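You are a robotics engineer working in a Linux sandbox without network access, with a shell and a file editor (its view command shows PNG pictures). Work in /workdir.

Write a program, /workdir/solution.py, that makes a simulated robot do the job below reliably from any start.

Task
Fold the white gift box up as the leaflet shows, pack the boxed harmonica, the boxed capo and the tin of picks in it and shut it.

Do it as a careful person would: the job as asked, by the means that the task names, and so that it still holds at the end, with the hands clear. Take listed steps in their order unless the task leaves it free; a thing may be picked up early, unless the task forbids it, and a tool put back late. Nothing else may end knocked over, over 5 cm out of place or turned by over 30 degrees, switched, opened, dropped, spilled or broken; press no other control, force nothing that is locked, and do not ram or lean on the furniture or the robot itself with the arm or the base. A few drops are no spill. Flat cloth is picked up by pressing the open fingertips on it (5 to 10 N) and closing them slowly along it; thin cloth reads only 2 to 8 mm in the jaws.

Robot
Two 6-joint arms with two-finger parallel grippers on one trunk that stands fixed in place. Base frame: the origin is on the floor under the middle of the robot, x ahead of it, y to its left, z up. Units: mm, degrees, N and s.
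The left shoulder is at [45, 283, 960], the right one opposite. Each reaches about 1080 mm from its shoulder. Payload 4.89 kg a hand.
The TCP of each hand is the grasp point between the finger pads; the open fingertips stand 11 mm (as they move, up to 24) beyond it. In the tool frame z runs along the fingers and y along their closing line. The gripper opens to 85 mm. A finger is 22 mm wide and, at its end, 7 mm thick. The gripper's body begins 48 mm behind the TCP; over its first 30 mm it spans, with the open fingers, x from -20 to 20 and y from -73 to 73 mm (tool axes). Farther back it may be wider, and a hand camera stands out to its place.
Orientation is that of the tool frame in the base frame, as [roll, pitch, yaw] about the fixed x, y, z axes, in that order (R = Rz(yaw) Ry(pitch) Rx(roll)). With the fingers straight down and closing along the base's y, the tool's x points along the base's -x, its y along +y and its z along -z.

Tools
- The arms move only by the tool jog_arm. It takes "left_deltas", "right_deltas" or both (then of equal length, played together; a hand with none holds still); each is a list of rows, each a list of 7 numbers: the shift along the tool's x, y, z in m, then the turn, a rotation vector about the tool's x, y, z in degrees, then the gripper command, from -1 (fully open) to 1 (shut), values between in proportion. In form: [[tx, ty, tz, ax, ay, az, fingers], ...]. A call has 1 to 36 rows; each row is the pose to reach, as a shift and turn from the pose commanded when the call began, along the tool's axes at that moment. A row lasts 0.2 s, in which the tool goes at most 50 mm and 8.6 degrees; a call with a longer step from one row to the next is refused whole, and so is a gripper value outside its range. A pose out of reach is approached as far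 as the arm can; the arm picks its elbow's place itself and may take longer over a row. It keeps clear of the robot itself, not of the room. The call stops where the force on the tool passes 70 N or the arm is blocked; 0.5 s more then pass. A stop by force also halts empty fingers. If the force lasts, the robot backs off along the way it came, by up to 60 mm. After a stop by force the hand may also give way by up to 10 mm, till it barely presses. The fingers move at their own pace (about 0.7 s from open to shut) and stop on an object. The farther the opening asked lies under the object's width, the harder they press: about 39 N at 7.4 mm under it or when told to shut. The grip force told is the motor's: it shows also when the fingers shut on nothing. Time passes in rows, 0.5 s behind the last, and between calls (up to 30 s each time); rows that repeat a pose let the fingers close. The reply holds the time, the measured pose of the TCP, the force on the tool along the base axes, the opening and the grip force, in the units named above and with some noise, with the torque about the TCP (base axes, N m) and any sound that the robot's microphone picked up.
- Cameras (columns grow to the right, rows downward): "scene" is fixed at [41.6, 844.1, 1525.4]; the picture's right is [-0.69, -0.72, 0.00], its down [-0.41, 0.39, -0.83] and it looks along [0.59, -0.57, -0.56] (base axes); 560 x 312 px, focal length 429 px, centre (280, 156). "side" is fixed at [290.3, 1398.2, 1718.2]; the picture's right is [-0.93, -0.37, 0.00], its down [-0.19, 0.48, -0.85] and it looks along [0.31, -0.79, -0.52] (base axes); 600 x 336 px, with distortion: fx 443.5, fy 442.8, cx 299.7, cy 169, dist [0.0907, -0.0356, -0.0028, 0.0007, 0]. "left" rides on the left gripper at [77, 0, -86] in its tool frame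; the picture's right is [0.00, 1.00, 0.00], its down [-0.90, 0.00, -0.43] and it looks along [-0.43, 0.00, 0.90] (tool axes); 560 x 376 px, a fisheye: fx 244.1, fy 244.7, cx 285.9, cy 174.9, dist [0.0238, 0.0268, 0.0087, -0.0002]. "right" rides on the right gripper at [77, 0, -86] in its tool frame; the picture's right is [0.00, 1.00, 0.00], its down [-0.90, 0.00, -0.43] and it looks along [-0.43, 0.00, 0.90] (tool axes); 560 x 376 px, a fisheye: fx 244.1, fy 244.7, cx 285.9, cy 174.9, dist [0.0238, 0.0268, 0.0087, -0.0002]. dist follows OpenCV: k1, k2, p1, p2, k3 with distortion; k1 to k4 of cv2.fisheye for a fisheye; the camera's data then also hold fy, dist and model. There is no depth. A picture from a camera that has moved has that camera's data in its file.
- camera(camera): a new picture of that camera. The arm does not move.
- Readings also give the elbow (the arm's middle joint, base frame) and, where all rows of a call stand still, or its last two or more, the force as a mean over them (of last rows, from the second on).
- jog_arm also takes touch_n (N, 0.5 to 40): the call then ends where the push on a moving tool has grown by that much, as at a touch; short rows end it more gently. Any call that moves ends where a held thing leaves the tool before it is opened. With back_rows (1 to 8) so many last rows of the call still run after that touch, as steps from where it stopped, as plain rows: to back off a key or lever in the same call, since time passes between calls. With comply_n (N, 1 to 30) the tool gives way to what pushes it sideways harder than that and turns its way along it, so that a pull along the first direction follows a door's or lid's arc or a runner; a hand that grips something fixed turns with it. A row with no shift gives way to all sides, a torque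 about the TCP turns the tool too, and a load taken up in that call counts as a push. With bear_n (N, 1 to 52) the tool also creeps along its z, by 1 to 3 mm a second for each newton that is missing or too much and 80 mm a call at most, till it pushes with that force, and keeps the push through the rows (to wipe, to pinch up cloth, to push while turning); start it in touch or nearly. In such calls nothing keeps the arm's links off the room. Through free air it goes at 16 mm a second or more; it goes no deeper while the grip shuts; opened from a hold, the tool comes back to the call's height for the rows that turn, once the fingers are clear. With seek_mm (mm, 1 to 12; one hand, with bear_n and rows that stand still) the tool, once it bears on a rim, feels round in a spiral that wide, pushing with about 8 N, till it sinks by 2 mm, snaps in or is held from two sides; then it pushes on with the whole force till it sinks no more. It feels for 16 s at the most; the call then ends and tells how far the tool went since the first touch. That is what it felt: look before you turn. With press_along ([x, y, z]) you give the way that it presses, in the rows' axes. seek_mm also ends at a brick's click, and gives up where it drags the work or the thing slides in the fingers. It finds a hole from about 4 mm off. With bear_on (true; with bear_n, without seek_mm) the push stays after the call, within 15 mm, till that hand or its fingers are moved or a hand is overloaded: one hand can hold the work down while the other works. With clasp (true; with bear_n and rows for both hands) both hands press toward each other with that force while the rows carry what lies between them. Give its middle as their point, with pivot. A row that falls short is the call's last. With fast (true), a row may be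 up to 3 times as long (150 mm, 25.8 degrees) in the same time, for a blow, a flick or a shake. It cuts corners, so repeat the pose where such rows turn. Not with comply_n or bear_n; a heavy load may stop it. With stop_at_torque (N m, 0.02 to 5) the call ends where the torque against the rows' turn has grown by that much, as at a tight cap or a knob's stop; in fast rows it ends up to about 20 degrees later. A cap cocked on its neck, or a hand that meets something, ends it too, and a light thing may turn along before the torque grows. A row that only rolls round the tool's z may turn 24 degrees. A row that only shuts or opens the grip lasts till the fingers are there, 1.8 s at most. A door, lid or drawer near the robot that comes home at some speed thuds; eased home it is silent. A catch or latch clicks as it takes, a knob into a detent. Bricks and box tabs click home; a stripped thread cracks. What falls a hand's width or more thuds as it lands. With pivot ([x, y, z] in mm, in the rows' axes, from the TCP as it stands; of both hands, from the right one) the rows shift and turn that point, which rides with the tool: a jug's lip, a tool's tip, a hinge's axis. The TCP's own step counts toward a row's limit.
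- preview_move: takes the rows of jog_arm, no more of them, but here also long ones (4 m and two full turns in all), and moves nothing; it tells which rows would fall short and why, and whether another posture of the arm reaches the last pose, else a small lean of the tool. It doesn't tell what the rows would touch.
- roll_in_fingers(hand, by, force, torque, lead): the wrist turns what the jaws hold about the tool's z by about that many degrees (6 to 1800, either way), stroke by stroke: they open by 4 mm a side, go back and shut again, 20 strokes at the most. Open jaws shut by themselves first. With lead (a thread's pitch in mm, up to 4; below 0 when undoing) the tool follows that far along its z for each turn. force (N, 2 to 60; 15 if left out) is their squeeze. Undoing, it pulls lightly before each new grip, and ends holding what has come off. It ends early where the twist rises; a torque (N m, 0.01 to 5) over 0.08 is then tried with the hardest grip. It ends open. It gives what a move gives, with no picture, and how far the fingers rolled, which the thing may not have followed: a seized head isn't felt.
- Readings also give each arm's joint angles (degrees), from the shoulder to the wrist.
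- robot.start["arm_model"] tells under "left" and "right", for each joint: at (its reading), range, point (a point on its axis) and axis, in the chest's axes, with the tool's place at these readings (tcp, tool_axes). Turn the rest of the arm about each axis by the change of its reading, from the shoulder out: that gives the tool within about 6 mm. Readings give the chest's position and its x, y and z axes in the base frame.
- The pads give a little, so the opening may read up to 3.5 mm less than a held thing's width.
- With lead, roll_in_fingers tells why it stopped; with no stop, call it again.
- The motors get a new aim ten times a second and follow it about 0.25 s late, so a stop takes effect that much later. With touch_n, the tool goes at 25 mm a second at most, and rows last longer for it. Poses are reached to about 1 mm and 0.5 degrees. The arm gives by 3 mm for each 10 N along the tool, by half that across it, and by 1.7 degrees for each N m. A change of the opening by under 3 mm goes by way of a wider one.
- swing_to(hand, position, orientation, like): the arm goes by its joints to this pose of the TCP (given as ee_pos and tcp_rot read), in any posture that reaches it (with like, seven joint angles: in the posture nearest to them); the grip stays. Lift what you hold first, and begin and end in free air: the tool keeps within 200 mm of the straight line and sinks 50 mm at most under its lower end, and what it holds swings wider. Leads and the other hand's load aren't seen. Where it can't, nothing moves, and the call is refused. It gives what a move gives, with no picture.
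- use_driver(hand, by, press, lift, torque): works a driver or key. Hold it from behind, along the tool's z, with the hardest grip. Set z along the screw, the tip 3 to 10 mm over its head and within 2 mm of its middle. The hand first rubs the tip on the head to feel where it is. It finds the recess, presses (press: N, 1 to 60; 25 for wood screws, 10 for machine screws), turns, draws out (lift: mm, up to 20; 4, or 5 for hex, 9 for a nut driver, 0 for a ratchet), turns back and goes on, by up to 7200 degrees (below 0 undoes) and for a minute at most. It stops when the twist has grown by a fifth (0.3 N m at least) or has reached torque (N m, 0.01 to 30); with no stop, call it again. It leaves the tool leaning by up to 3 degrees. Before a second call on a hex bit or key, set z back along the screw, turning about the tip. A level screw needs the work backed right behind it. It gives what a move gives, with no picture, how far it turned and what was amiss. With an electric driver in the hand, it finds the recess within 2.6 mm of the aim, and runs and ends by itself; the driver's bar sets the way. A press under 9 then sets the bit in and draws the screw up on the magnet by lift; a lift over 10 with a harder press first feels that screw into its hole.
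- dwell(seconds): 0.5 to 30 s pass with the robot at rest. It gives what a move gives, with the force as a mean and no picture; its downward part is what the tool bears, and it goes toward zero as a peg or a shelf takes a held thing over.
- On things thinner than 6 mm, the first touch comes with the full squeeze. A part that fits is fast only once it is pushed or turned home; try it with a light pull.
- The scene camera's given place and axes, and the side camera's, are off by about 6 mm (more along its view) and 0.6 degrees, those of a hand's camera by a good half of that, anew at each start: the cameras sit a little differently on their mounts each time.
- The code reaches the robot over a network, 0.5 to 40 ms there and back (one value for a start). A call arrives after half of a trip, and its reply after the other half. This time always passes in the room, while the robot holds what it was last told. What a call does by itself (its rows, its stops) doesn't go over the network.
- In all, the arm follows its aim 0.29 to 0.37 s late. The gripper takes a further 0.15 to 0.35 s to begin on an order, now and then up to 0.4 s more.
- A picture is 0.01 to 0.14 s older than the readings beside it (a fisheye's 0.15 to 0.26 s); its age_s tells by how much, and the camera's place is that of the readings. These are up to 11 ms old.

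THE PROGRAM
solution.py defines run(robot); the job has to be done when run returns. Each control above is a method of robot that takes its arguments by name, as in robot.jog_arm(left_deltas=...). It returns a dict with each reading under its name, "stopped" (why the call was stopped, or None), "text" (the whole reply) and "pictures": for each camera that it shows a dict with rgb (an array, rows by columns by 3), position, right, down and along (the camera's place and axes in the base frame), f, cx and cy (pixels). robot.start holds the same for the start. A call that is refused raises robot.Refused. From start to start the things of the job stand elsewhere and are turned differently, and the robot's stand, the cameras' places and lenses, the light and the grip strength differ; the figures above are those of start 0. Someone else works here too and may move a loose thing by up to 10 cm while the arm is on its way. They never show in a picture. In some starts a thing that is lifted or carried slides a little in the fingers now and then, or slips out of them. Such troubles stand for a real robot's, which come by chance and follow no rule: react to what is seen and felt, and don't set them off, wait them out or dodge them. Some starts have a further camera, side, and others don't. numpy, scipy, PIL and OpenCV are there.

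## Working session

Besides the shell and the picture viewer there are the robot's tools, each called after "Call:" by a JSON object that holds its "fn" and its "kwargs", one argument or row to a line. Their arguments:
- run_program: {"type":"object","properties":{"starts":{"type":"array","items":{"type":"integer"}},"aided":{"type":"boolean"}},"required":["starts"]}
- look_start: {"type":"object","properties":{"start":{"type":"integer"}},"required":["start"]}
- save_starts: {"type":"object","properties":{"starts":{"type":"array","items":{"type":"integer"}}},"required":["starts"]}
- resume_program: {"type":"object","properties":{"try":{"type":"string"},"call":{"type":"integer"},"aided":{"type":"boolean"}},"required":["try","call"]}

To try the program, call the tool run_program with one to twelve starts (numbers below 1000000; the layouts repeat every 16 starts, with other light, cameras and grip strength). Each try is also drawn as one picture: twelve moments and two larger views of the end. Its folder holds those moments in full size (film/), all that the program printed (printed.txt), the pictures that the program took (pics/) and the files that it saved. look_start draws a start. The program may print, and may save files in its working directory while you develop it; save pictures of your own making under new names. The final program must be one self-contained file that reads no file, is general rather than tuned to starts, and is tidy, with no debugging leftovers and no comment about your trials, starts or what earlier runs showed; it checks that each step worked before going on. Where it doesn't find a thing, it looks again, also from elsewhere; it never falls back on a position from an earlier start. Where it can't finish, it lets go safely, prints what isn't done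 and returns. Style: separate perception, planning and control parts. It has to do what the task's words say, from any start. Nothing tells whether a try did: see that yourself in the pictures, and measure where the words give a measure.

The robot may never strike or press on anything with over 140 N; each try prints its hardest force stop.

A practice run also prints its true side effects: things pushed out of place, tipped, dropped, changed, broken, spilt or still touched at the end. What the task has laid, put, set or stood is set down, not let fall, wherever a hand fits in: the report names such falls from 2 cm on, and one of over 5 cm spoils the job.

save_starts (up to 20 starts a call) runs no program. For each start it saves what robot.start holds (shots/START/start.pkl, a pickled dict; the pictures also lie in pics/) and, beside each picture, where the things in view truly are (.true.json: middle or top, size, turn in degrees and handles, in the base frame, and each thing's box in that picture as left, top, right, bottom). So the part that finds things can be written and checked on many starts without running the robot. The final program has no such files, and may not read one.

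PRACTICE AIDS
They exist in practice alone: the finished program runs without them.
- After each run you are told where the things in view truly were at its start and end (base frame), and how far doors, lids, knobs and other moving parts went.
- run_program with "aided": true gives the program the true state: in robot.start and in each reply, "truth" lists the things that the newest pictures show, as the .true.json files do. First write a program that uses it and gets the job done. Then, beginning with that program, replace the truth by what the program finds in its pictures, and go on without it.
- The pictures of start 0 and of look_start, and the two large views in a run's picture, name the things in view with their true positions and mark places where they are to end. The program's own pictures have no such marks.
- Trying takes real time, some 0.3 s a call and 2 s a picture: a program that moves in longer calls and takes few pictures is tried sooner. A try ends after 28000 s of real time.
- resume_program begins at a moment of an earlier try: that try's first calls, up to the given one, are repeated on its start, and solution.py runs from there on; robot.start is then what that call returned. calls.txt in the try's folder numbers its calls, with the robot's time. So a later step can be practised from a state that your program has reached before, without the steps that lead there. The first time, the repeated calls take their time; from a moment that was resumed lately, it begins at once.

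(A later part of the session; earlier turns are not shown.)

```bash
cd /workdir && wc -l dev/parts/*.py && cat dev/parts/55_folding.py
```

```text
   83 dev/parts/00_head.py
  122 dev/parts/10_shapes.py
  422 dev/parts/20_seeing.py
   17 dev/parts/25_eyes.py
  229 dev/parts/30_planning.py
  108 dev/parts/40_hands.py
  103 dev/parts/45_bench.py
  113 dev/parts/50_setting.py
  235 dev/parts/55_folding.py
  129 dev/parts/60_packing.py
  103 dev/parts/70_shutting.py
 1664 total
# ---------------------------------------------------------------------------- the job: folding

VIEWPOINT = {"near side": -60, "far side": -60, "near wing": 290, "far wing": 290, "flap": 230}
SPLAY = -17  # the ears bend outward when their side is folded right over


def lift_edge(bench, hand, name, length, axes, push):
    """Catch a flat panel's cut edge with a fingertip and raise it, pushing toward its crease all the way."""
    crease, out, _ = Box(Frame()).spot(name, 0)
    start = (crease + (length + FINGER + 5) * out) * (1, 1, 0)
    bench.travel(hand, start + 12 * UP, axes, 0)
    if bench.touch_down(hand, start, axes) > 1.5:
        return False

    def felt_at(tip, angle):
        bench.go(hand, [(tip, axes)], rest=3)
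        return bench.force(hand) @ radial(angle)

    def radial(angle):
        return out * cos(angle) + UP * sin(angle)

    tip = first = start + bench.tip(hand)[2] * UP - (5 + 0.3 * push) * out
    felt = felt_at(tip, 0)
    for step in range(4):
        if felt > push - 1.5 or (step == 2 and felt < 2):
            break
        tip = first = tip - 0.4 * (push - felt) * out
        felt = felt_at(tip, 0)
    angles = (0, 3, 7, 12, 18, 24, 30, 37, 44)
    for before, angle in zip(angles, angles[1:]):
        if felt < 2:
            break
        tip = tip + length * (radial(angle) - radial(before)) - np.clip(0.3 * (push - felt), -1, 2) * radial(angle)
        felt = felt_at(tip, angle)
    clear = (0.45 * push + 7) * out
    bench.go(hand, [(tip + clear, axes), (first + clear + 10 * UP, axes)] if felt >= 2 else [(tip + clear + 20 * UP, axes)])
    return felt >= 2


def fold_panel(bench, hand, name, top, seconds, enough, push):
    """Fold a panel of the flat blank over to top and keep it there, so that it springs back to stand."""
    crease, out, _ = Box(Frame()).spot(name, 0)
    side, sideways = out[0], -20 * SIDE_OF[hand]
    far_lean = max(5, lean_to_reach(hand, bench.box.frame, bending_tip(name, 0, 0) + 15 * out, attitude(x=sideways)))

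    def pose(angle):
        if not side:
            return bending_tip(name, angle, 0), lengthwise(hand)
        lean = np.interp(angle, (40, 90), (35, 0)) if side == NEAR else np.interp(angle, (60, 120), (far_lean, 5))
        return bending_tip(name, angle, -side * lean), attitude(x=sideways, y=-lean)

    for _ in range(TRIES + 1):
        if side == NEAR or bench.angle(name) > 12 or lift_edge(bench, hand, name, length_of(name), pose(0)[1], push):
            angles = np.append(np.arange(max(bench.angle(name) - 35, 0), top, 10), top)
            tip, axes = pose(angles[0])
            if np.linalg.norm(bench.tip(hand) - tip) > 40:
                bench.travel(hand, tip + 14 * out, axes, 0)
            if bench.go(hand, [(tip + 5 * out, axes), *map(pose, angles)], rest=4):
                bench.hands.wait(seconds)
            bench.go(hand, [pose(angle) for angle in range(top - 10, 59, -10)])
        bench.box = bench.box.with_angles({ear: SPLAY for ear, panel in PANELS.items() if panel.parent == name})
        bench.look(hand, VIEWPOINT[name], {name: (0, 110)})
        if bench.angle(name) >= enough:
            return
    raise Unfinished(f"the {name} does not stay up")


def fold_sides(bench):
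    for side in (NEAR, FAR):
        fold_panel(bench, "right", paired("side", side), top=156, seconds=60, enough=86, push=16)


def fold_ear(bench, hand, side, end):
    """Sweep the ear of a standing side far into the box, so that it springs back to square."""
    name, upright = ear_of(side, end), attitude(x=-24 * end, y=-4 * side)

    def pose(angle):
        axes = within_reach(hand, bench.box.frame, ear_tip(side, end, angle, upright), upright)
        return ear_tip(side, end, angle, axes), axes

    for attempt in range(TRIES):
        beside = bench.reachable(hand, vec(132 * side, 108 * end, 10), upright)
        bench.travel(hand, beside[0] + 50 * UP, beside[1], 0)
        bench.go(hand, [beside], touch_n=8)
        if bench.tip(hand)[2] < 14:
            bench.go(hand, [pose(angle) for angle in np.linspace(-20, 160, 12)], rest=4 + 10 * attempt)
            bench.go(hand, [pose(angle) for angle in np.linspace(160, 62, 6)])
        bench.look(hand, 80 * end, {name: (-30, 110)})
        if bench.angle(name) >= 75:
            return
    raise Unfinished(f"the {name} does not stay in")


def fold_front_ears(bench):
    for side in (FAR, NEAR):
        fold_ear(bench, "right", side, FRONT)


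def roll_over(bench, hand, opening):
    """Bring the front wall up and the inner wall over the ears, ending with a finger on either side."""
    def pad(wall, roll, opening):
        return leading_pad_at(rolling_pad(bench.box, wall, roll), opening)

    if bench.angle("front wall") > 25:
        y = bench.box.spot("wall top", 0)[0][1] + 36
        bench.travel(hand, *leading_pad_at(vec(0, y, 85), opening))
        bench.go(hand, [leading_pad_at(vec(0, y, z), opening) for z in (65, 55, 45, 33)]
                 + [leading_pad_at(vec(0, ahead, 33), opening) for ahead in np.linspace(y, -45, 5)])
        return True
    if not lift_edge(bench, hand, "wall top", 55.5, lengthwise(hand), 13):
        return False
    bench.go(hand, [leading_pad_at(vec(0, y, z), 0) for y, z in ((-216, 30), (-216, 12), (-212, 1.5))])
    bench.go(hand, [pad(*front, 0) for front in ((3, 18), (8, 28), (12, 40), (15, 50), (18, 60), (22, 68), (30, 72), (40, 75))])
    bench.go(hand, [pad(40, 75, opening)], rest=3)
    bench.go(hand, [pad(*front, opening) for front in ((50, 78), (60, 81), (70, 84), (78, 87), (85, 90))], rest=3)
    bench.go(hand, [leading_pad_at(vec(0, -45, z), opening) for z in (52, 44, 36)], rest=3)
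    return True


def fold_inner_wall(bench, hand):
    """Close the fingers bit by bit: the outer one backs the front wall, the inner one's end bends the inner wall down."""
    for _ in range(4 * TRIES):
        wide = bench.hands.width(hand)
        if wide < 14:
            return True
        z = 57 - np.sqrt(max(43 ** 2 - (wide - 9.5) ** 2, 0))
        tip = vec(0, -88.3 + (wide - 3.5) / 2, z - TIP + finger_length(wide))
        bench.go(hand, [(tip, DOWN), (tip, DOWN, max(min(wide - 7, bench.hands.opening[hand]), 3))], rest=1)
    return False


def press_tabs_home(bench, hand):
    """Lean the hand so that its palm bears on the wall's top, while its pinch brings the tabs over their slots."""
    leaning = attitude(y=-45)

    def at(z, *opening, rest=3):
        bench.go(hand, [(vec(0, -83, z), leaning, *opening)], rest=rest)

    for opening in (3, 14):
        bench.go(hand, [(vec(0, -83, 12), DOWN), (vec(0, -83, 12), DOWN, opening)], rest=2)
    bench.go(hand, [(vec(0, -83, 24), attitude(y=-10)), (vec(0, -83, 26), leaning)], rest=1)
    for loose, tight in ((8.5, 3), (6, 1), (10, 5)):
        at(17, rest=1)
        at(17, loose, rest=1)
        for z in range(13, -16, -4):
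            at(z)
            if bench.hands.clicks < 2 and bench.force(hand)[2] > 29 and bench.hands.opening[hand] == loose:
                at(z, tight)
            if bench.hands.clicks >= 2 or bench.force(hand)[2] > 50:
                break
        at(14, rest=0)
        if bench.hands.clicks:
            return
        at(14, 14, rest=1)


def lock_front(bench):
    """Stand the front wall up and roll the inner wall over the ears until its tabs click into the floor."""
    for attempt in range(TRIES + 1):
        bench.hands.clicks = 0
        if attempt:
            bench.hold("left", vec(0, 30, CARD), 45, lean=35)
        if roll_over(bench, "right", 44):
            if fold_inner_wall(bench, "right"):
                press_tabs_home(bench, "right")
            tip, axes = bench.hands.pose("right", bench.box.frame)
            bench.hands.stay("right", 2, opening=max(bench.hands.width("right") + 4, 30))
            bench.go("right", [(vec(*tip[:2], 90), axes)])
            bench.box = bench.box.with_angles(LATCHED if bench.hands.clicks else front_angles(52, 108))
        bench.look("right", -80, {"front wall": (0, 96)})
        if bench.hands.clicks and bench.angle("front wall") > 70:
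            bench.box = bench.box.with_angles(LATCHED)
            return
    raise Unfinished("the tabs of the front wall do not catch")


def fold_back_ears(bench):
    bench.hold("right", vec(0, -25, CARD), 25)
    for side in (NEAR, FAR):
        fold_ear(bench, "left", side, BACK)


def fold_wings_and_flap(bench):
    """They only give to a fingertip while the lid lies on the table."""
    bench.hold("right", vec(0, 170, CARD), 45)
    for side in (NEAR, FAR):
        fold_panel(bench, "left", paired("wing", side), top=170, seconds=2, enough=87, push=14)
    fold_panel(bench, "left", "flap", top=140, seconds=0, enough=62, push=14)


def push_lid(bench, poses, seconds=0):
    """Push the lid from behind through these angles of back wall and lid, and ease it back."""
    axes = attitude(90, -45)
    path = [behind(bench.box.with_angles({"back wall": wall, "lid": lid}), "lid", 135 - lid / 3, axes) for wall, lid in poses]
    approach = [(path[0][0] + vec(0, y, z), axes) for y, z in ((80, 25), (50, 0))]
    bench.travel("left", *approach[0], 0)
    if bench.go("left", [*approach, *path], rest=3):
        bench.hands.wait(seconds)
    bench.go("left", [*path[:0:-2], path[0], *approach[::-1]])


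def lift_by_flap(bench):
    """Pinch the flap and swing the lid up, so that it stays high enough for a finger to get under it."""
    flap = bench.angle("flap")

    def grip(wall, reach=18):
        bent = flap - 0.45 * wall
        return bench.box.with_angles({"back wall": wall, "flap": bent}).spot("flap", reach)[0], attitude(x=wall + bent - 90)

    bench.travel("left", *grip(0, 80), 36)
    bench.go("left", [grip(0, 50), grip(0)], rest=1)
    bench.hands.stay("left", 3, opening=0)
    if bench.hands.width("left") > 1.2:
        bench.go("left", [grip(wall) for wall in range(5, 61, 5)], rest=3)
        bench.go("left", [grip(wall) for wall in range(50, 19, -10)], rest=3)
    is_held = bench.hands.width("left") > 1.2
    bench.hands.stay("left", 2, opening=36)
    bench.go("left", [grip(20, 70)])
    return is_held


def raise_back_wall(bench):
    """Lift the lid by its flap, then push it upright from behind."""
    bench.hold("right", vec(0, -25, CARD), 25)
    for _ in range(TRIES):
        if bench.angle("back wall") >= 9 or lift_by_flap(bench):
            bench.box = bench.box.with_angles({"back wall": 17})
            push_lid(bench, [(wall, 0) for wall in range(8, 93, 12)])
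        bench.box = bench.box.with_angles({"back wall": 34})
        bench.look("left", 330, {"back wall": (0, 50)})
        if bench.angle("back wall") >= 25:
            return
    raise Unfinished("the back wall does not come up")
```

```bash
cd /workdir && cat dev/parts/00_head.py dev/parts/10_shapes.py dev/parts/40_hands.py
```

```text
"""Fold the gift box as its leaflet shows, pack the harmonica, capo and tin, and shut it.

The file has five parts: the shapes of the things, perception, planning, control and the job.
Units are mm, degrees, N and s. The box frame has its origin on the table under the middle of
the box's floor, y toward the lid and z up.
"""
import re
from dataclasses import dataclass, field
from itertools import product

import cv2
import numpy as np
from scipy.ndimage import gaussian_filter1d
from scipy.optimize import least_squares
from scipy.spatial.transform import Rotation

HANDS = ("left", "right")
SIDE_OF = {"left": 1, "right": -1}
X, Y, UP = np.eye(3)
DOWN = np.diag([-1.0, 1.0, -1.0])  # fingers straight down, closing along y


class Unfinished(Exception):
    """A step of the job could not be done."""


def vec(*values):
    return np.array(values, float)


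def unit(vectors):
    return vectors / (np.linalg.norm(vectors, axis=-1, keepdims=True) + 1e-12)


def cos(degrees):
    return np.cos(np.radians(degrees))


def sin(degrees):
    return np.sin(np.radians(degrees))


def turn(rotation_vector):
    return Rotation.from_rotvec(rotation_vector, degrees=True).as_matrix()


def turn_between(start, end):
    """The rotation vector, in the axes of start, that leads to end."""
    return Rotation.from_matrix(start.T @ end).as_rotvec(degrees=True)


def wrap(angle, period=360):
    return (angle + period / 2) % period - period / 2


@dataclass(frozen=True)
class Frame:
    """A place and heading on the table."""

    x: float = 0.0
    y: float = 0.0
    z: float = 0.0
    yaw: float = 0.0

    @property
    def origin(self):
        return vec(self.x, self.y, self.z)

    @property
    def axes(self):
        c, s = cos(self.yaw), sin(self.yaw)
        return np.array([[c, -s, 0], [s, c, 0], [0, 0, 1]])

    def to_base(self, points):
        return np.asarray(points) @ self.axes.T + self.origin

    def from_base(self, points):
        return (np.asarray(points) - self.origin) @ self.axes

    def moved(self, x=0.0, y=0.0, yaw=0.0, z=0.0):
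        return Frame(self.x + x, self.y + y, self.z + z, self.yaw + yaw)


# ---------------------------------------------------------------------------- shapes

CARD = 2.8
NEAR, FAR = -1, 1
FRONT, BACK = -1, 1
MIDDLE = vec(0, 74, 0)  # of the flat blank


@dataclass(frozen=True)
class Panel:
    """A piece of the flat blank: what it hangs on, a point of that crease, the way out, its outline."""

    parent: str
    crease: tuple
    outward: tuple
    outline: tuple


def paired(part, side):
    return f"{'near' if side == NEAR else 'far'} {part}"


def ear_of(side, end):
    return paired("front ear" if end == FRONT else "back ear", side)


def blank_panels():
    def symmetric(*half):
        return (*half, *((-x, y) for x, y in half[::-1]))

    panels = {
        "floor": Panel("", (0, 0), (0, 1), symmetric((81.5, -86.5), (81.5, 86.5))),
        "front wall": Panel("floor", (0, -86.5), (0, -1), symmetric((81, -86.5), (81, -139.5))),
        "wall top": Panel("front wall", (0, -139.5), (0, -1), symmetric((79, -139.5), (79, -146.3))),
        "inner wall": Panel("wall top", (0, -146.3), (0, -1), symmetric(
            (77, -146.3), (74.5, -196), (60, -196), (60, -199), (27, -199), (27, -196))),
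        "back wall": Panel("floor", (0, 86.5), (0, 1), symmetric((79.7, 86.5), (79.7, 139.7))),
        "lid": Panel("back wall", (0, 139.7), (0, 1), symmetric((77, 139.7), (77, 302.8))),
        "flap": Panel("lid", (0, 302.8), (0, 1), symmetric((71, 302.8), (60, 347))),
    }
    wing = ((77, 147.5), (86, 149.5), (96, 156), (107, 170), (121, 195), (121, 279), (77, 296))
    ear = ((83, 83), (131, 83), (131, 125), (121.5, 142.7), (83, 142.7))
    for side in (NEAR, FAR):
        panels[paired("side", side)] = Panel("floor", (81.5 * side, 0), (side, 0), tuple(
            (x * side, y) for x, y in ((81.5, -83), (132.7, -83), (132.7, 83), (81.5, 83))))
        panels[paired("wing", side)] = Panel("lid", (77 * side, 237), (side, 0), tuple((x * side, y) for x, y in wing))
        for end in (FRONT, BACK):
            panels[ear_of(side, end)] = Panel(paired("side", side), (106.5 * side, 83 * end), (0, end), tuple(
                (x * side, y * end) for x, y in ear))
    return panels


PANELS = blank_panels()


LATCHED = {"front wall": 89.6, "wall top": 79, "inner wall": 100,
           "near side": 89, "far side": 89, "near front ear": 90, "far front ear": 90}


def lineage(name):
    """The panel and all that it hangs on."""
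    return [name, *lineage(PANELS[name].parent)] if name else []


@dataclass
class Box:
    """Where the box stands and how far each crease is folded."""

    frame: Frame
    angles: dict = field(default_factory=dict)
    _placements: tuple = field(default=None, repr=False)

    def with_angles(self, angles):
        return Box(self.frame, {**self.angles, **angles})

    def loose_creases(self):
        """Those that are bent and that the front wall's tabs do not keep in place."""
        is_latched = LATCHED.items() <= self.angles.items()
        return [name for name, angle in self.angles.items() if abs(angle) > 4 and not (is_latched and name in LATCHED)]

    def placements(self):
        """For each panel, the rotation and shift that take it from the flat blank into the box frame."""
        if self._placements is None:
            placed = {"": (np.eye(3), CARD / 2 * UP)}
            for name, panel in PANELS.items():
                rotation, shift = placed[panel.parent]
                (x, y), crease = panel.outward, vec(*panel.crease, 0)
                fold = turn(self.angles.get(name, 0) * vec(y, -x, 0))
                placed[name] = rotation @ fold, shift + rotation @ (crease - fold @ crease)
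            self._placements = tuple(map(np.array, zip(*map(placed.get, PANELS))))
        return self._placements

    def place(self, numbers, points):
        """Where these points of the flat blank are, each on the panel of its number."""
        rotations, shifts = self.placements()
        return np.einsum("nij,nj->ni", rotations[numbers], points) + shifts[numbers]

    def spot(self, name, reach):
        """The point of a panel at this reach from its crease, the way out and the way its inside faces."""
        panel = PANELS[name]
        rotation, shift = (part[list(PANELS).index(name)] for part in self.placements())
        outward = rotation @ vec(*panel.outward, 0)
        return rotation @ vec(*panel.crease, 0) + shift + reach * outward, outward, rotation[:, 2]


@dataclass(frozen=True)
class Item:
    """A thing to pack: its width, length and height, and the colour of its wrapping."""

    name: str
    size: tuple
    hue: float
    hue_range: float
    saturation: float


HARMONICA = Item("harmonica", (31, 105, 21), 357, 20, 0.3)
CAPO = Item("capo", (36, 75, 18), 45, 15, 0.38)
TIN = Item("tin of picks", (44, 44, 17), 172, 30, 0.12)
ITEMS = (TIN, HARMONICA, CAPO)


# ---------------------------------------------------------------------------- control

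TRIES = 4
ROW_TIME = 0.2
ROWS_PER_CALL = 36
ROW_TURN = 8.3


class Hands:
    """Leads the fingertips along paths and reads what they feel.

    A path is a list of (tip, axes) or (tip, axes, opening) in some frame. The tip is where the
    fingers end when they are shut.
    """

    def __init__(self, robot):
        self.robot = robot
        self.reading = robot.start
        self.aim = {hand: self.pose(hand) for hand in HANDS}
        self.opening = {hand: min(self.width(hand), FULL_OPENING) for hand in HANDS}
        self.clicks = 0

    def pose(self, hand, frame=Frame()):
        axes = Rotation.from_euler("xyz", self.reading[f"{hand}_tcp_rot"], degrees=True).as_matrix()
        tip = self.reading[f"{hand}_ee_pos"] + TIP * axes[:, 2]
        return frame.from_base(tip), frame.axes.T @ axes

    def tip(self, hand, frame=Frame()):
        return self.pose(hand, frame)[0]

    def force(self, hand, frame=Frame()):
        force = self.reading.get(f"{hand}_mean force", self.reading[f"{hand}_wrist_force"])
        return np.asarray(force) @ frame.axes

    def width(self, hand):
        return self.reading[f"{hand}_gripper_width"]

    def move(self, hand, frame, path, **options):
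        return self.move_together(frame, {hand: path}, **options)

    def move_together(self, frame, paths, speed=200, rest=0, carrying=False, **feel):
        """Play the paths side by side, then rest for some rows. True unless a touch or a lost load ended them."""
        steps = self._steps(frame, paths, speed * ROW_TIME)
        steps += steps[-1:] * rest
        while steps:
            part = steps[:ROWS_PER_CALL]
            rows = {f"{hand}_deltas": [self._row(hand, *step[hand]) for step in part] for hand in paths}
            self._take(self.robot.jog_arm(**rows, **feel))
            stopped = self.reading["stopped"]
            for hand in paths:
                tip, axes, self.opening[hand] = part[-1][hand]
                self.aim[hand] = self.pose(hand) if stopped or "bear_n" in feel else (tip, axes)
            self._trust_free_hands()
            if not stopped:
                steps = steps[ROWS_PER_CALL:]
            elif "left the tool" in stopped and not carrying:  # only card that slid off the fingers
                played = re.search(r"in row (\d+)", self.reading["text"])
                steps = steps[int(played[1]) if played else len(part):] or steps[-1:]
                steps = self._steps(Frame(), {hand: [step[hand] for step in steps] for hand in paths}, 1.1 * speed * ROW_TIME)
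            else:
                return False
        return True

    def stay(self, hand, rows=3, opening=None, **feel):
        """Keep the pose, to feel the mean force or to work the fingers."""
        opening = self.opening[hand] if opening is None else opening
        return self.move(hand, Frame(), [(*self.aim[hand], opening)], rest=rows - 1, **feel)

    def wait(self, seconds):
        while seconds > 0:
            self._take(self.robot.dwell(seconds=float(np.clip(seconds, 0.5, 30))))
            seconds -= 30

    def _take(self, reading):
        self.reading = reading
        self.clicks += sum(line.count("click") for line in reading["text"].splitlines() if line.startswith("heard"))

    def _trust_free_hands(self):
        """A hand that nothing pushes is where it was told to be, whatever the bookkeeping says."""
        for hand in HANDS:
            if np.linalg.norm(self.force(hand)) < 2.5 and np.linalg.norm(self.tip(hand) - self.aim[hand][0]) > 3.5:
                self.aim[hand] = self.pose(hand)

    def _steps(self, frame, paths, stride):
        now = {hand: (*self.aim[hand], self.opening[hand]) for hand in paths}
        steps = []
        for index in range(max(map(len, paths.values()))):
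            goal = {}
            for hand, path in paths.items():
                tip, axes, *opening = path[min(index, len(path) - 1)]
                goal[hand] = (frame.to_base(tip), frame.axes @ axes, opening[0] if opening else now[hand][2])
            shift = {hand: goal[hand][0] - now[hand][0] for hand in paths}
            twist = {hand: turn_between(now[hand][1], goal[hand][1]) for hand in paths}
            count = 1 + int(max(max(np.linalg.norm(shift[hand]) / stride, np.linalg.norm(twist[hand]) / ROW_TURN)
                                for hand in paths))
            for share in np.arange(1, count + 1) / count:
                steps.append({hand: (now[hand][0] + share * shift[hand], now[hand][1] @ turn(share * twist[hand]),
                                     goal[hand][2]) for hand in paths})
            now = goal
        return steps

    def _row(self, hand, tip, axes, opening):
        tip0, axes0 = self.aim[hand]
        shift = (tip - TIP * axes[:, 2] - tip0 + TIP * axes0[:, 2]) @ axes0
        fingers = np.clip(1 - 2 * opening / FULL_OPENING, -1, 1)
        return [float(value) for value in (*shift / 1000, *turn_between(axes0, axes), fingers)]
```

```bash
cd /workdir && cat dev/parts/30_planning.py dev/parts/45_bench.py dev/parts/25_eyes.py
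```

```text
# ---------------------------------------------------------------------------- planning

TIP = 24  # from the TCP to the end of the shut fingers
FINGER = 11  # half of a finger's width
PAD_GIVE = 0.9  # by which a fingertip sinks in at a light touch
FULL_OPENING = 85
EDGE_TO_MIDDLE = 95  # so that the near side and wing overhang the table and can be lifted from below
WORK_ROOM = ((30, -232, 386), (180, -150, 300))  # half width, front and back of what the fingers need
PACKED_AT = {TIN: (19, 45), HARMONICA: (-27, 0), CAPO: (25, -28)}


def attitude(yaw=0, x=0, y=0):
    """Fingers down and turned by yaw, then leaned about x and about y."""
    return turn(y * Y) @ turn(x * X) @ turn(yaw * UP) @ DOWN


def lengthwise(hand, lean=0):
    """Fingers closing across the box, with the camera and any lean toward the arm's own side."""
    return attitude(-90 * SIDE_OF[hand], -lean * SIDE_OF[hand])


def heading(axes):
    """The yaw of an attitude."""
    return np.degrees(np.arctan2(-axes[1, 0], -axes[0, 0]))


def spare_reach(hand, tip, axes):
    """How much farther the arm could stretch at this pose in the base frame."""
    side, fingers = SIDE_OF[hand], axes[:, 2]
    wrist = tip - 266 * fingers - vec(60, 420 * side, 960)
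    heading = np.degrees(np.arctan2(wrist[1], wrist[0]) + side * np.arcsin(134 / np.hypot(*wrist[:2])))
    ahead = vec(cos(heading), sin(heading), 0)
    wrist = wrist - 100 * unit(np.cross(fingers, np.cross(UP, ahead)))
    return 817 - np.hypot(wrist @ ahead, wrist[2])


def lean_to_reach(hand, frame, tip, axes):
    """By how much the fingers have to point away from the robot for the arm to get there."""
    return next((lean for lean in range(30)
                 if spare_reach(hand, frame.to_base(tip), turn(-lean * Y) @ frame.axes @ axes) > 10), 30)


def within_reach(hand, frame, tip, axes):
    return frame.axes.T @ turn(-lean_to_reach(hand, frame, tip, axes) * Y) @ frame.axes @ axes


def against(point, normal, axes):
    """Where the tip is when the shut fingers just touch a face at this point."""
    corners = np.array([(x, side * y, z) for x in (-FINGER, FINGER) for side in (-1, 1)
                        for y, z in ((6.5, 0), (11, -6))]) @ axes.T
    heights = corners @ normal
    weights = np.exp(heights.min() - heights)
    contact = weights @ corners / weights.sum()
    return point - contact + normal * (contact @ normal - heights.min())


def behind(box, name, reach, axes):
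    """The pose at which the shut fingers touch a panel's outside."""
    point, _, inside = box.spot(name, reach)
    return against(point - CARD / 2 * inside, -inside, axes), axes


def finger_length(opening):
    """How far the fingers end beyond the TCP."""
    return 11 + 57 * (np.sqrt(1 - (opening / 114 - 0.1045) ** 2) - 0.766)


def length_of(name):
    panel = PANELS[name]
    return max((np.array(panel.outline) - panel.crease) @ panel.outward)


def bending_tip(name, angle, slant):
    """Where a finger that leans out by slant has to be to hold a panel of the flat blank at this angle."""
    crease, out, _ = Box(Frame()).spot(name, 0)
    way, outside = out * cos(angle) + UP * sin(angle), out * sin(angle) - UP * cos(angle)
    shaft, face = out * sin(slant) + UP * cos(slant), out * cos(slant) - UP * sin(slant)
    if angle <= 90 - slant:
        corner = crease + (length_of(name) - 1.5) * way + CARD / 2 * outside - 10 * shaft
    else:
        corner = crease + (length_of(name) - 9) * way + CARD / 2 * outside + UP
    tip = corner + FINGER * face
    return tip if slant > 20 else np.maximum(tip, vec(-np.inf, -np.inf, 4.4))


def ear_tip(side, end, angle, axes):
    """Where the fingers have to be to hold the ear of a standing side at this angle."""
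    way, outside = vec(-side * sin(angle), end * cos(angle), 0), vec(side * cos(angle), end * sin(angle), 0)
    girth = np.abs(outside @ axes) @ vec(FINGER, 8.5, 0)
    return vec(81.5 * side, 83 * end, 7.5) + 34 * way + (CARD / 2 + girth) * outside


def front_angles(wall, roll):
    """The front wall at this angle, with the inner wall rolled by that much over its two creases."""
    return {"front wall": wall, "wall top": 0.55 * roll, "inner wall": 0.45 * roll}


def rolling_pad(box, wall, roll):
    """Where the end of an upright finger has to be to hold the front like that."""
    box = box.with_angles(front_angles(wall, roll))
    if wall + roll > 90:
        return behind(box, "inner wall", 36, DOWN)[0]
    edge, _, inside = box.spot("inner wall", 48)
    return np.maximum(edge - CARD / 2 * inside - vec(0, 11, 18), vec(-np.inf, -np.inf, 1.5))


def leading_pad_at(point, opening):
    """The pose of the upright hand whose finger on the lid's side ends at this point."""
    return point - vec(0, opening / 2, TIP - finger_length(opening)), DOWN, opening


def straddling(box, lid, opening=80):
    """The open hand across the back corner: one finger behind the back wall, the other on the lid."""
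    lower = vec(0, 86.5 + CARD / 2, 37)
    crease, way, inside = box.with_angles({"back wall": 90, "lid": lid}).spot("lid", 0)
    gap = crease - CARD / 2 * inside - lower
    across = gap + way * (np.sqrt((gap @ way) ** 2 - gap @ gap + opening ** 2) - gap @ way)
    axes = attitude(x=-np.degrees(np.arctan2(across[2], -across[1])))
    return lower + across / 2 + axes[:, 2] * (TIP - finger_length(opening)), axes, opening


def frames_between(start, end, count):
    return [start.moved(*share * (end.origin - start.origin)[:2], share * wrap(end.yaw - start.yaw))
            for share in np.linspace(0, 1, count)]


def is_square(frame, goal):
    return abs(frame.x - goal.x) < 3.5 and abs(frame.yaw) < 1.2


def strokes(start, goal):
    """Where the pushes end that take the flat blank to its goal: one runs along it, one squares it."""
    middle = start.to_base(MIDDLE)
    squared = Frame(goal.x, middle[1] + (goal.x - middle[0]) * np.tan(np.radians(start.yaw / 2)) - MIDDLE[1], goal.z)
    shift = start.axes[:2, 1] * (goal.y - squared.y)
    if np.linalg.norm(shift) < 9:
        return [] if is_square(start, goal) else [squared]
    if is_square(start, goal):
        return [start.moved(*shift)]
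    return [start.moved(*shift), goal] if middle[0] + shift[0] > goal.x - 25 else [squared, goal]


def pushers(start, end):
    """For each hand that takes part in a stroke, where its tip touches the blank's rim, and the way out there."""
    x, y, _ = start.from_base(end.origin)
    if abs(x) < 0.1 and start.yaw == end.yaw:
        return {"right": (vec(0, -202.5, 0), -Y)} if y > 0 else {"left": (vec(0, 353.5, 0), Y)}
    rims = {}
    for hand, (half_width, along) in zip(HANDS, ((121, 237), (132.7, -55))):
        way = (end.to_base(along * Y) - start.to_base(along * Y)) @ (start.axes + end.axes)[:, 0]
        side = FAR if way < 0 else NEAR
        rims[hand] = vec(side * (half_width + FINGER), along, 0), side * X
    return rims


def footprint(sighting, beside, ahead):
    """Points that cover an item's foot and a margin beside it and off its ends."""
    half_width, half_length = sighting.size[0] / 2 + beside, sighting.size[1] / 2 + ahead
    points = level_grid(np.linspace(-half_width, half_width, 7), np.linspace(-half_length, half_length, 11), 0)
    return sighting.frame.to_base(points.reshape(-1, 3))


def in_the_way(points, start, end):
    """For each point, whether the blank passes over it on its way or the fingers need that place."""
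    x, y, _ = end.from_base(points).T
    needed = [(np.abs(x) < half_width) & (front < y) & (y < back) for half_width, front, back in WORK_ROOM]
    ends = strokes(start, end)
    for before, after in zip([start, *ends], ends):
        fingers = [tip + 5 * out for tip, out in pushers(before, after).values()]
        for frame in frames_between(before, after, 8):
            local = frame.from_base(points)
            needed += [BLANK.panel_at(local) >= 0, *(np.abs(local - tip)[:, :2].max(axis=1) < 18 for tip in fingers)]
    return np.any(needed, axis=0)


def items_in_the_way(places, start, end):
    return [item for item, place in places.items() if in_the_way(footprint(place, 8, 8), start, end).any()]


def choose_work_place(table, edge, blank, places):
    """Squarely at the table's edge, clear of other things, and where the fewest items have to give way."""
    others = table.things_besides(places.values(), edge)

    def cost(frame):
        return 3 * in_the_way(others, blank, frame).sum() + 100 * len(items_in_the_way(places, blank, frame)) + abs(frame.y + 80)

    return min((Frame(edge + EDGE_TO_MIDDLE, y, blank.z) for y in range(-115, -49, 5)), key=cost)


def choose_aside(hand, place, room, start, end):
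    """The nearest bare spot within reach where an item is out of the way."""
    shifts = level_grid(*[np.arange(-200, 201, 10)] * 2, 0).reshape(-1, 3)
    for shift in sorted(shifts, key=np.linalg.norm):
        aside = Sighting(place.frame.moved(*shift[:2]), place.size)
        if (room(footprint(aside, 20, 8)).min() > 4 and not in_the_way(footprint(aside, 18, 18), start, end).any()
                and lean_to_reach(hand, aside.frame, 6 * UP, DOWN) < 4):
            return aside
    return None


def is_in_box(place, box):
    return bool((np.abs(box.frame.from_base(place.frame.origin)[:2]) < 85).all())


def lies_well(place, box):
    """Whether an item is on the box's floor and clear of the wings' way down."""
    return bool((np.abs(box.frame.from_base(place.corners())) < (72, 77, 48)).all())


def hand_for(place, box):
    return "left" if box.frame.from_base(place.frame.origin)[1] > 90 else "right"


def choose_grip(hand, place, room):
    """The item's frame and size as the hand takes it: the fingers close along that frame's x."""
    width, length, height = place.size
    turns = (0, 90) if width == length else (0,)
    frame = max((place.frame.moved(yaw=more) for more in turns),
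                key=lambda frame: min(room(frame.to_base(np.outer((-1, 1), X) * (width / 2 + 14))).min(), 20))
    middle = 45 * SIDE_OF[hand]
    return Sighting(frame.moved(yaw=middle + wrap(frame.yaw - middle, 180) - frame.yaw), place.size)


def lid_summit(box):
    """The highest point of the lid with its wings and flap."""
    points = box.place(BLANK.panel, BLANK.point)
    return points[points[:, 2].argmax()]


class Bench:
    """The hands, the eyes and what is known of the things, with the moves that all steps share.

    Poses are in the box frame unless another frame is given.
    """

    def __init__(self, robot):
        self.hands, self.eyes = Hands(robot), Eyes(robot)
        self.box = self.table = self.holder = None
        self.places = {}

    def angle(self, name):
        return self.box.angles.get(name, 0)

    def tip(self, hand):
        return self.hands.tip(hand, self.box.frame)

    def force(self, hand):
        return self.hands.force(hand, self.box.frame)

    def go(self, hand, path, **options):
        return self.hands.move(hand, self.box.frame, path, **options)

    def reachable(self, hand, tip, axes, *opening):
        return (tip, within_reach(hand, self.box.frame, tip, axes), *opening)

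    def clear_height(self, hand):
        """A height at which the fingertips pass over what stands on this hand's side."""
        return max(110, lid_summit(self.box)[2] + 30) if hand == "left" else 110

    def make_room(self, hand, y):
        """Take the other hand away from where this one is going, unless it is holding the box."""
        other = HANDS[1 - HANDS.index(hand)]
        if other != self.holder and SIDE_OF[other] * (self.tip(other)[1] - y) < 150:
            self.travel(other, vec(0, y + 190 * SIDE_OF[other], max(160, self.clear_height(other))), lengthwise(other), FULL_OPENING)

    def travel(self, hand, tip, axes, opening, height=None, frame=None):
        """Go up, across and down to a pose through free air."""
        if frame:
            tip, axes = self.box.frame.from_base(frame.to_base(tip)), self.box.frame.axes.T @ frame.axes @ axes
        self.make_room(hand, tip[1])
        height = height or self.clear_height(hand)
        start, start_axes = self.hands.pose(hand, self.box.frame)
        up, over = (vec(*point[:2], max(point[2], height)) for point in (start, tip))
        path = [self.reachable(hand, up, start_axes), self.reachable(hand, over, axes, opening), self.reachable(hand, tip, axes)]
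        if abs(heading(axes) - heading(start_axes)) > 120:
            path.insert(1, self.reachable(hand, (up + over) / 2, attitude((heading(axes) + heading(start_axes)) / 2)))
        if not self.go(hand, path, rest=1):
            raise Unfinished(f"the {hand} hand met something on its way")

    def touch_down(self, hand, point, axes):
        """Lower the shut fingers onto a point. Gives by how much they stopped above it."""
        resting = against(point, UP, axes)[2]
        above = np.inf
        for _ in range(TRIES):
            self.go(hand, [(vec(*point[:2], resting - 6), axes)], speed=20, touch_n=3)
            before, above = above, self.tip(hand)[2] - resting
            if above < 1.5 or before - above < 0.7:
                break
        return above

    def hold(self, hand, point, force, lean=30):
        """Pin the box down with the shut fingers; the push stays while the other hand works."""
        for _ in range(TRIES):
            self.let_go()
            axes = within_reach(hand, self.box.frame, point, lengthwise(hand, lean))
            self.travel(hand, point + 26 * UP, axes, 0)
            self.holder = hand
            if abs(self.touch_down(hand, point, axes)) < 4.5:
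                self.hands.stay(hand, 17, bear_n=force, bear_on=True, press_along=(-self.hands.aim[hand][1][2]).tolist())
                if self.force(hand)[2] > 0.6 * force:
                    return
            self.let_go()
            self.look(hand, point[1])
        raise Unfinished("the box cannot be held down")

    def let_go(self):
        if self.holder:
            tip, axes = self.hands.pose(self.holder)
            self.hands.move(self.holder, Frame(), [(tip + 45 * UP, axes)], rest=1)
            self.hands.aim[self.holder] = self.hands.pose(self.holder)
            self.holder = None

    def look(self, hand, y, ranges=None):
        """Look down on the box and bring its place and the angles in ranges up to date."""
        height = max(160, self.clear_height(hand))
        for x, back, up in ((0, 0, 0), (-40, 0, 25), (0, 50, 50)):
            self.travel(hand, vec(x, y + back * SIDE_OF[hand], height + up), lengthwise(hand), FULL_OPENING)
            if self.glance(ranges):
                return
        raise Unfinished("the box cannot be made out")

    def glance(self, ranges=None, share=0):
        """Bring the box up to date from where the raised hands are. False if it does not show well enough."""
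        pictures = [self.eyes.take(hand) for hand in HANDS if self.tip(hand)[2] > 120]
        for span in (0, 36, 110):
            fit = track_box(self.box, pictures, ranges or {}, span)
            if fit.is_good and fit.share > share:
                self.box = fit.box
                return True
        return False


class Eyes:
    """Takes pictures with the hands' cameras and keeps what is known about their mounts and colours."""

    def __init__(self, robot):
        self.robot = robot
        self.mounts = {hand: np.zeros(6) for hand in HANDS}
        self.casts = {hand: np.ones(3, np.float32) for hand in HANDS}

    def take(self, hand):
        return self.corrected(Picture(hand, self.robot.camera(camera=hand)["pictures"][hand]))

    def corrected(self, picture):
        picture.set_mount(self.mounts[picture.hand])
        picture.cast = self.casts[picture.hand]
        return picture
```

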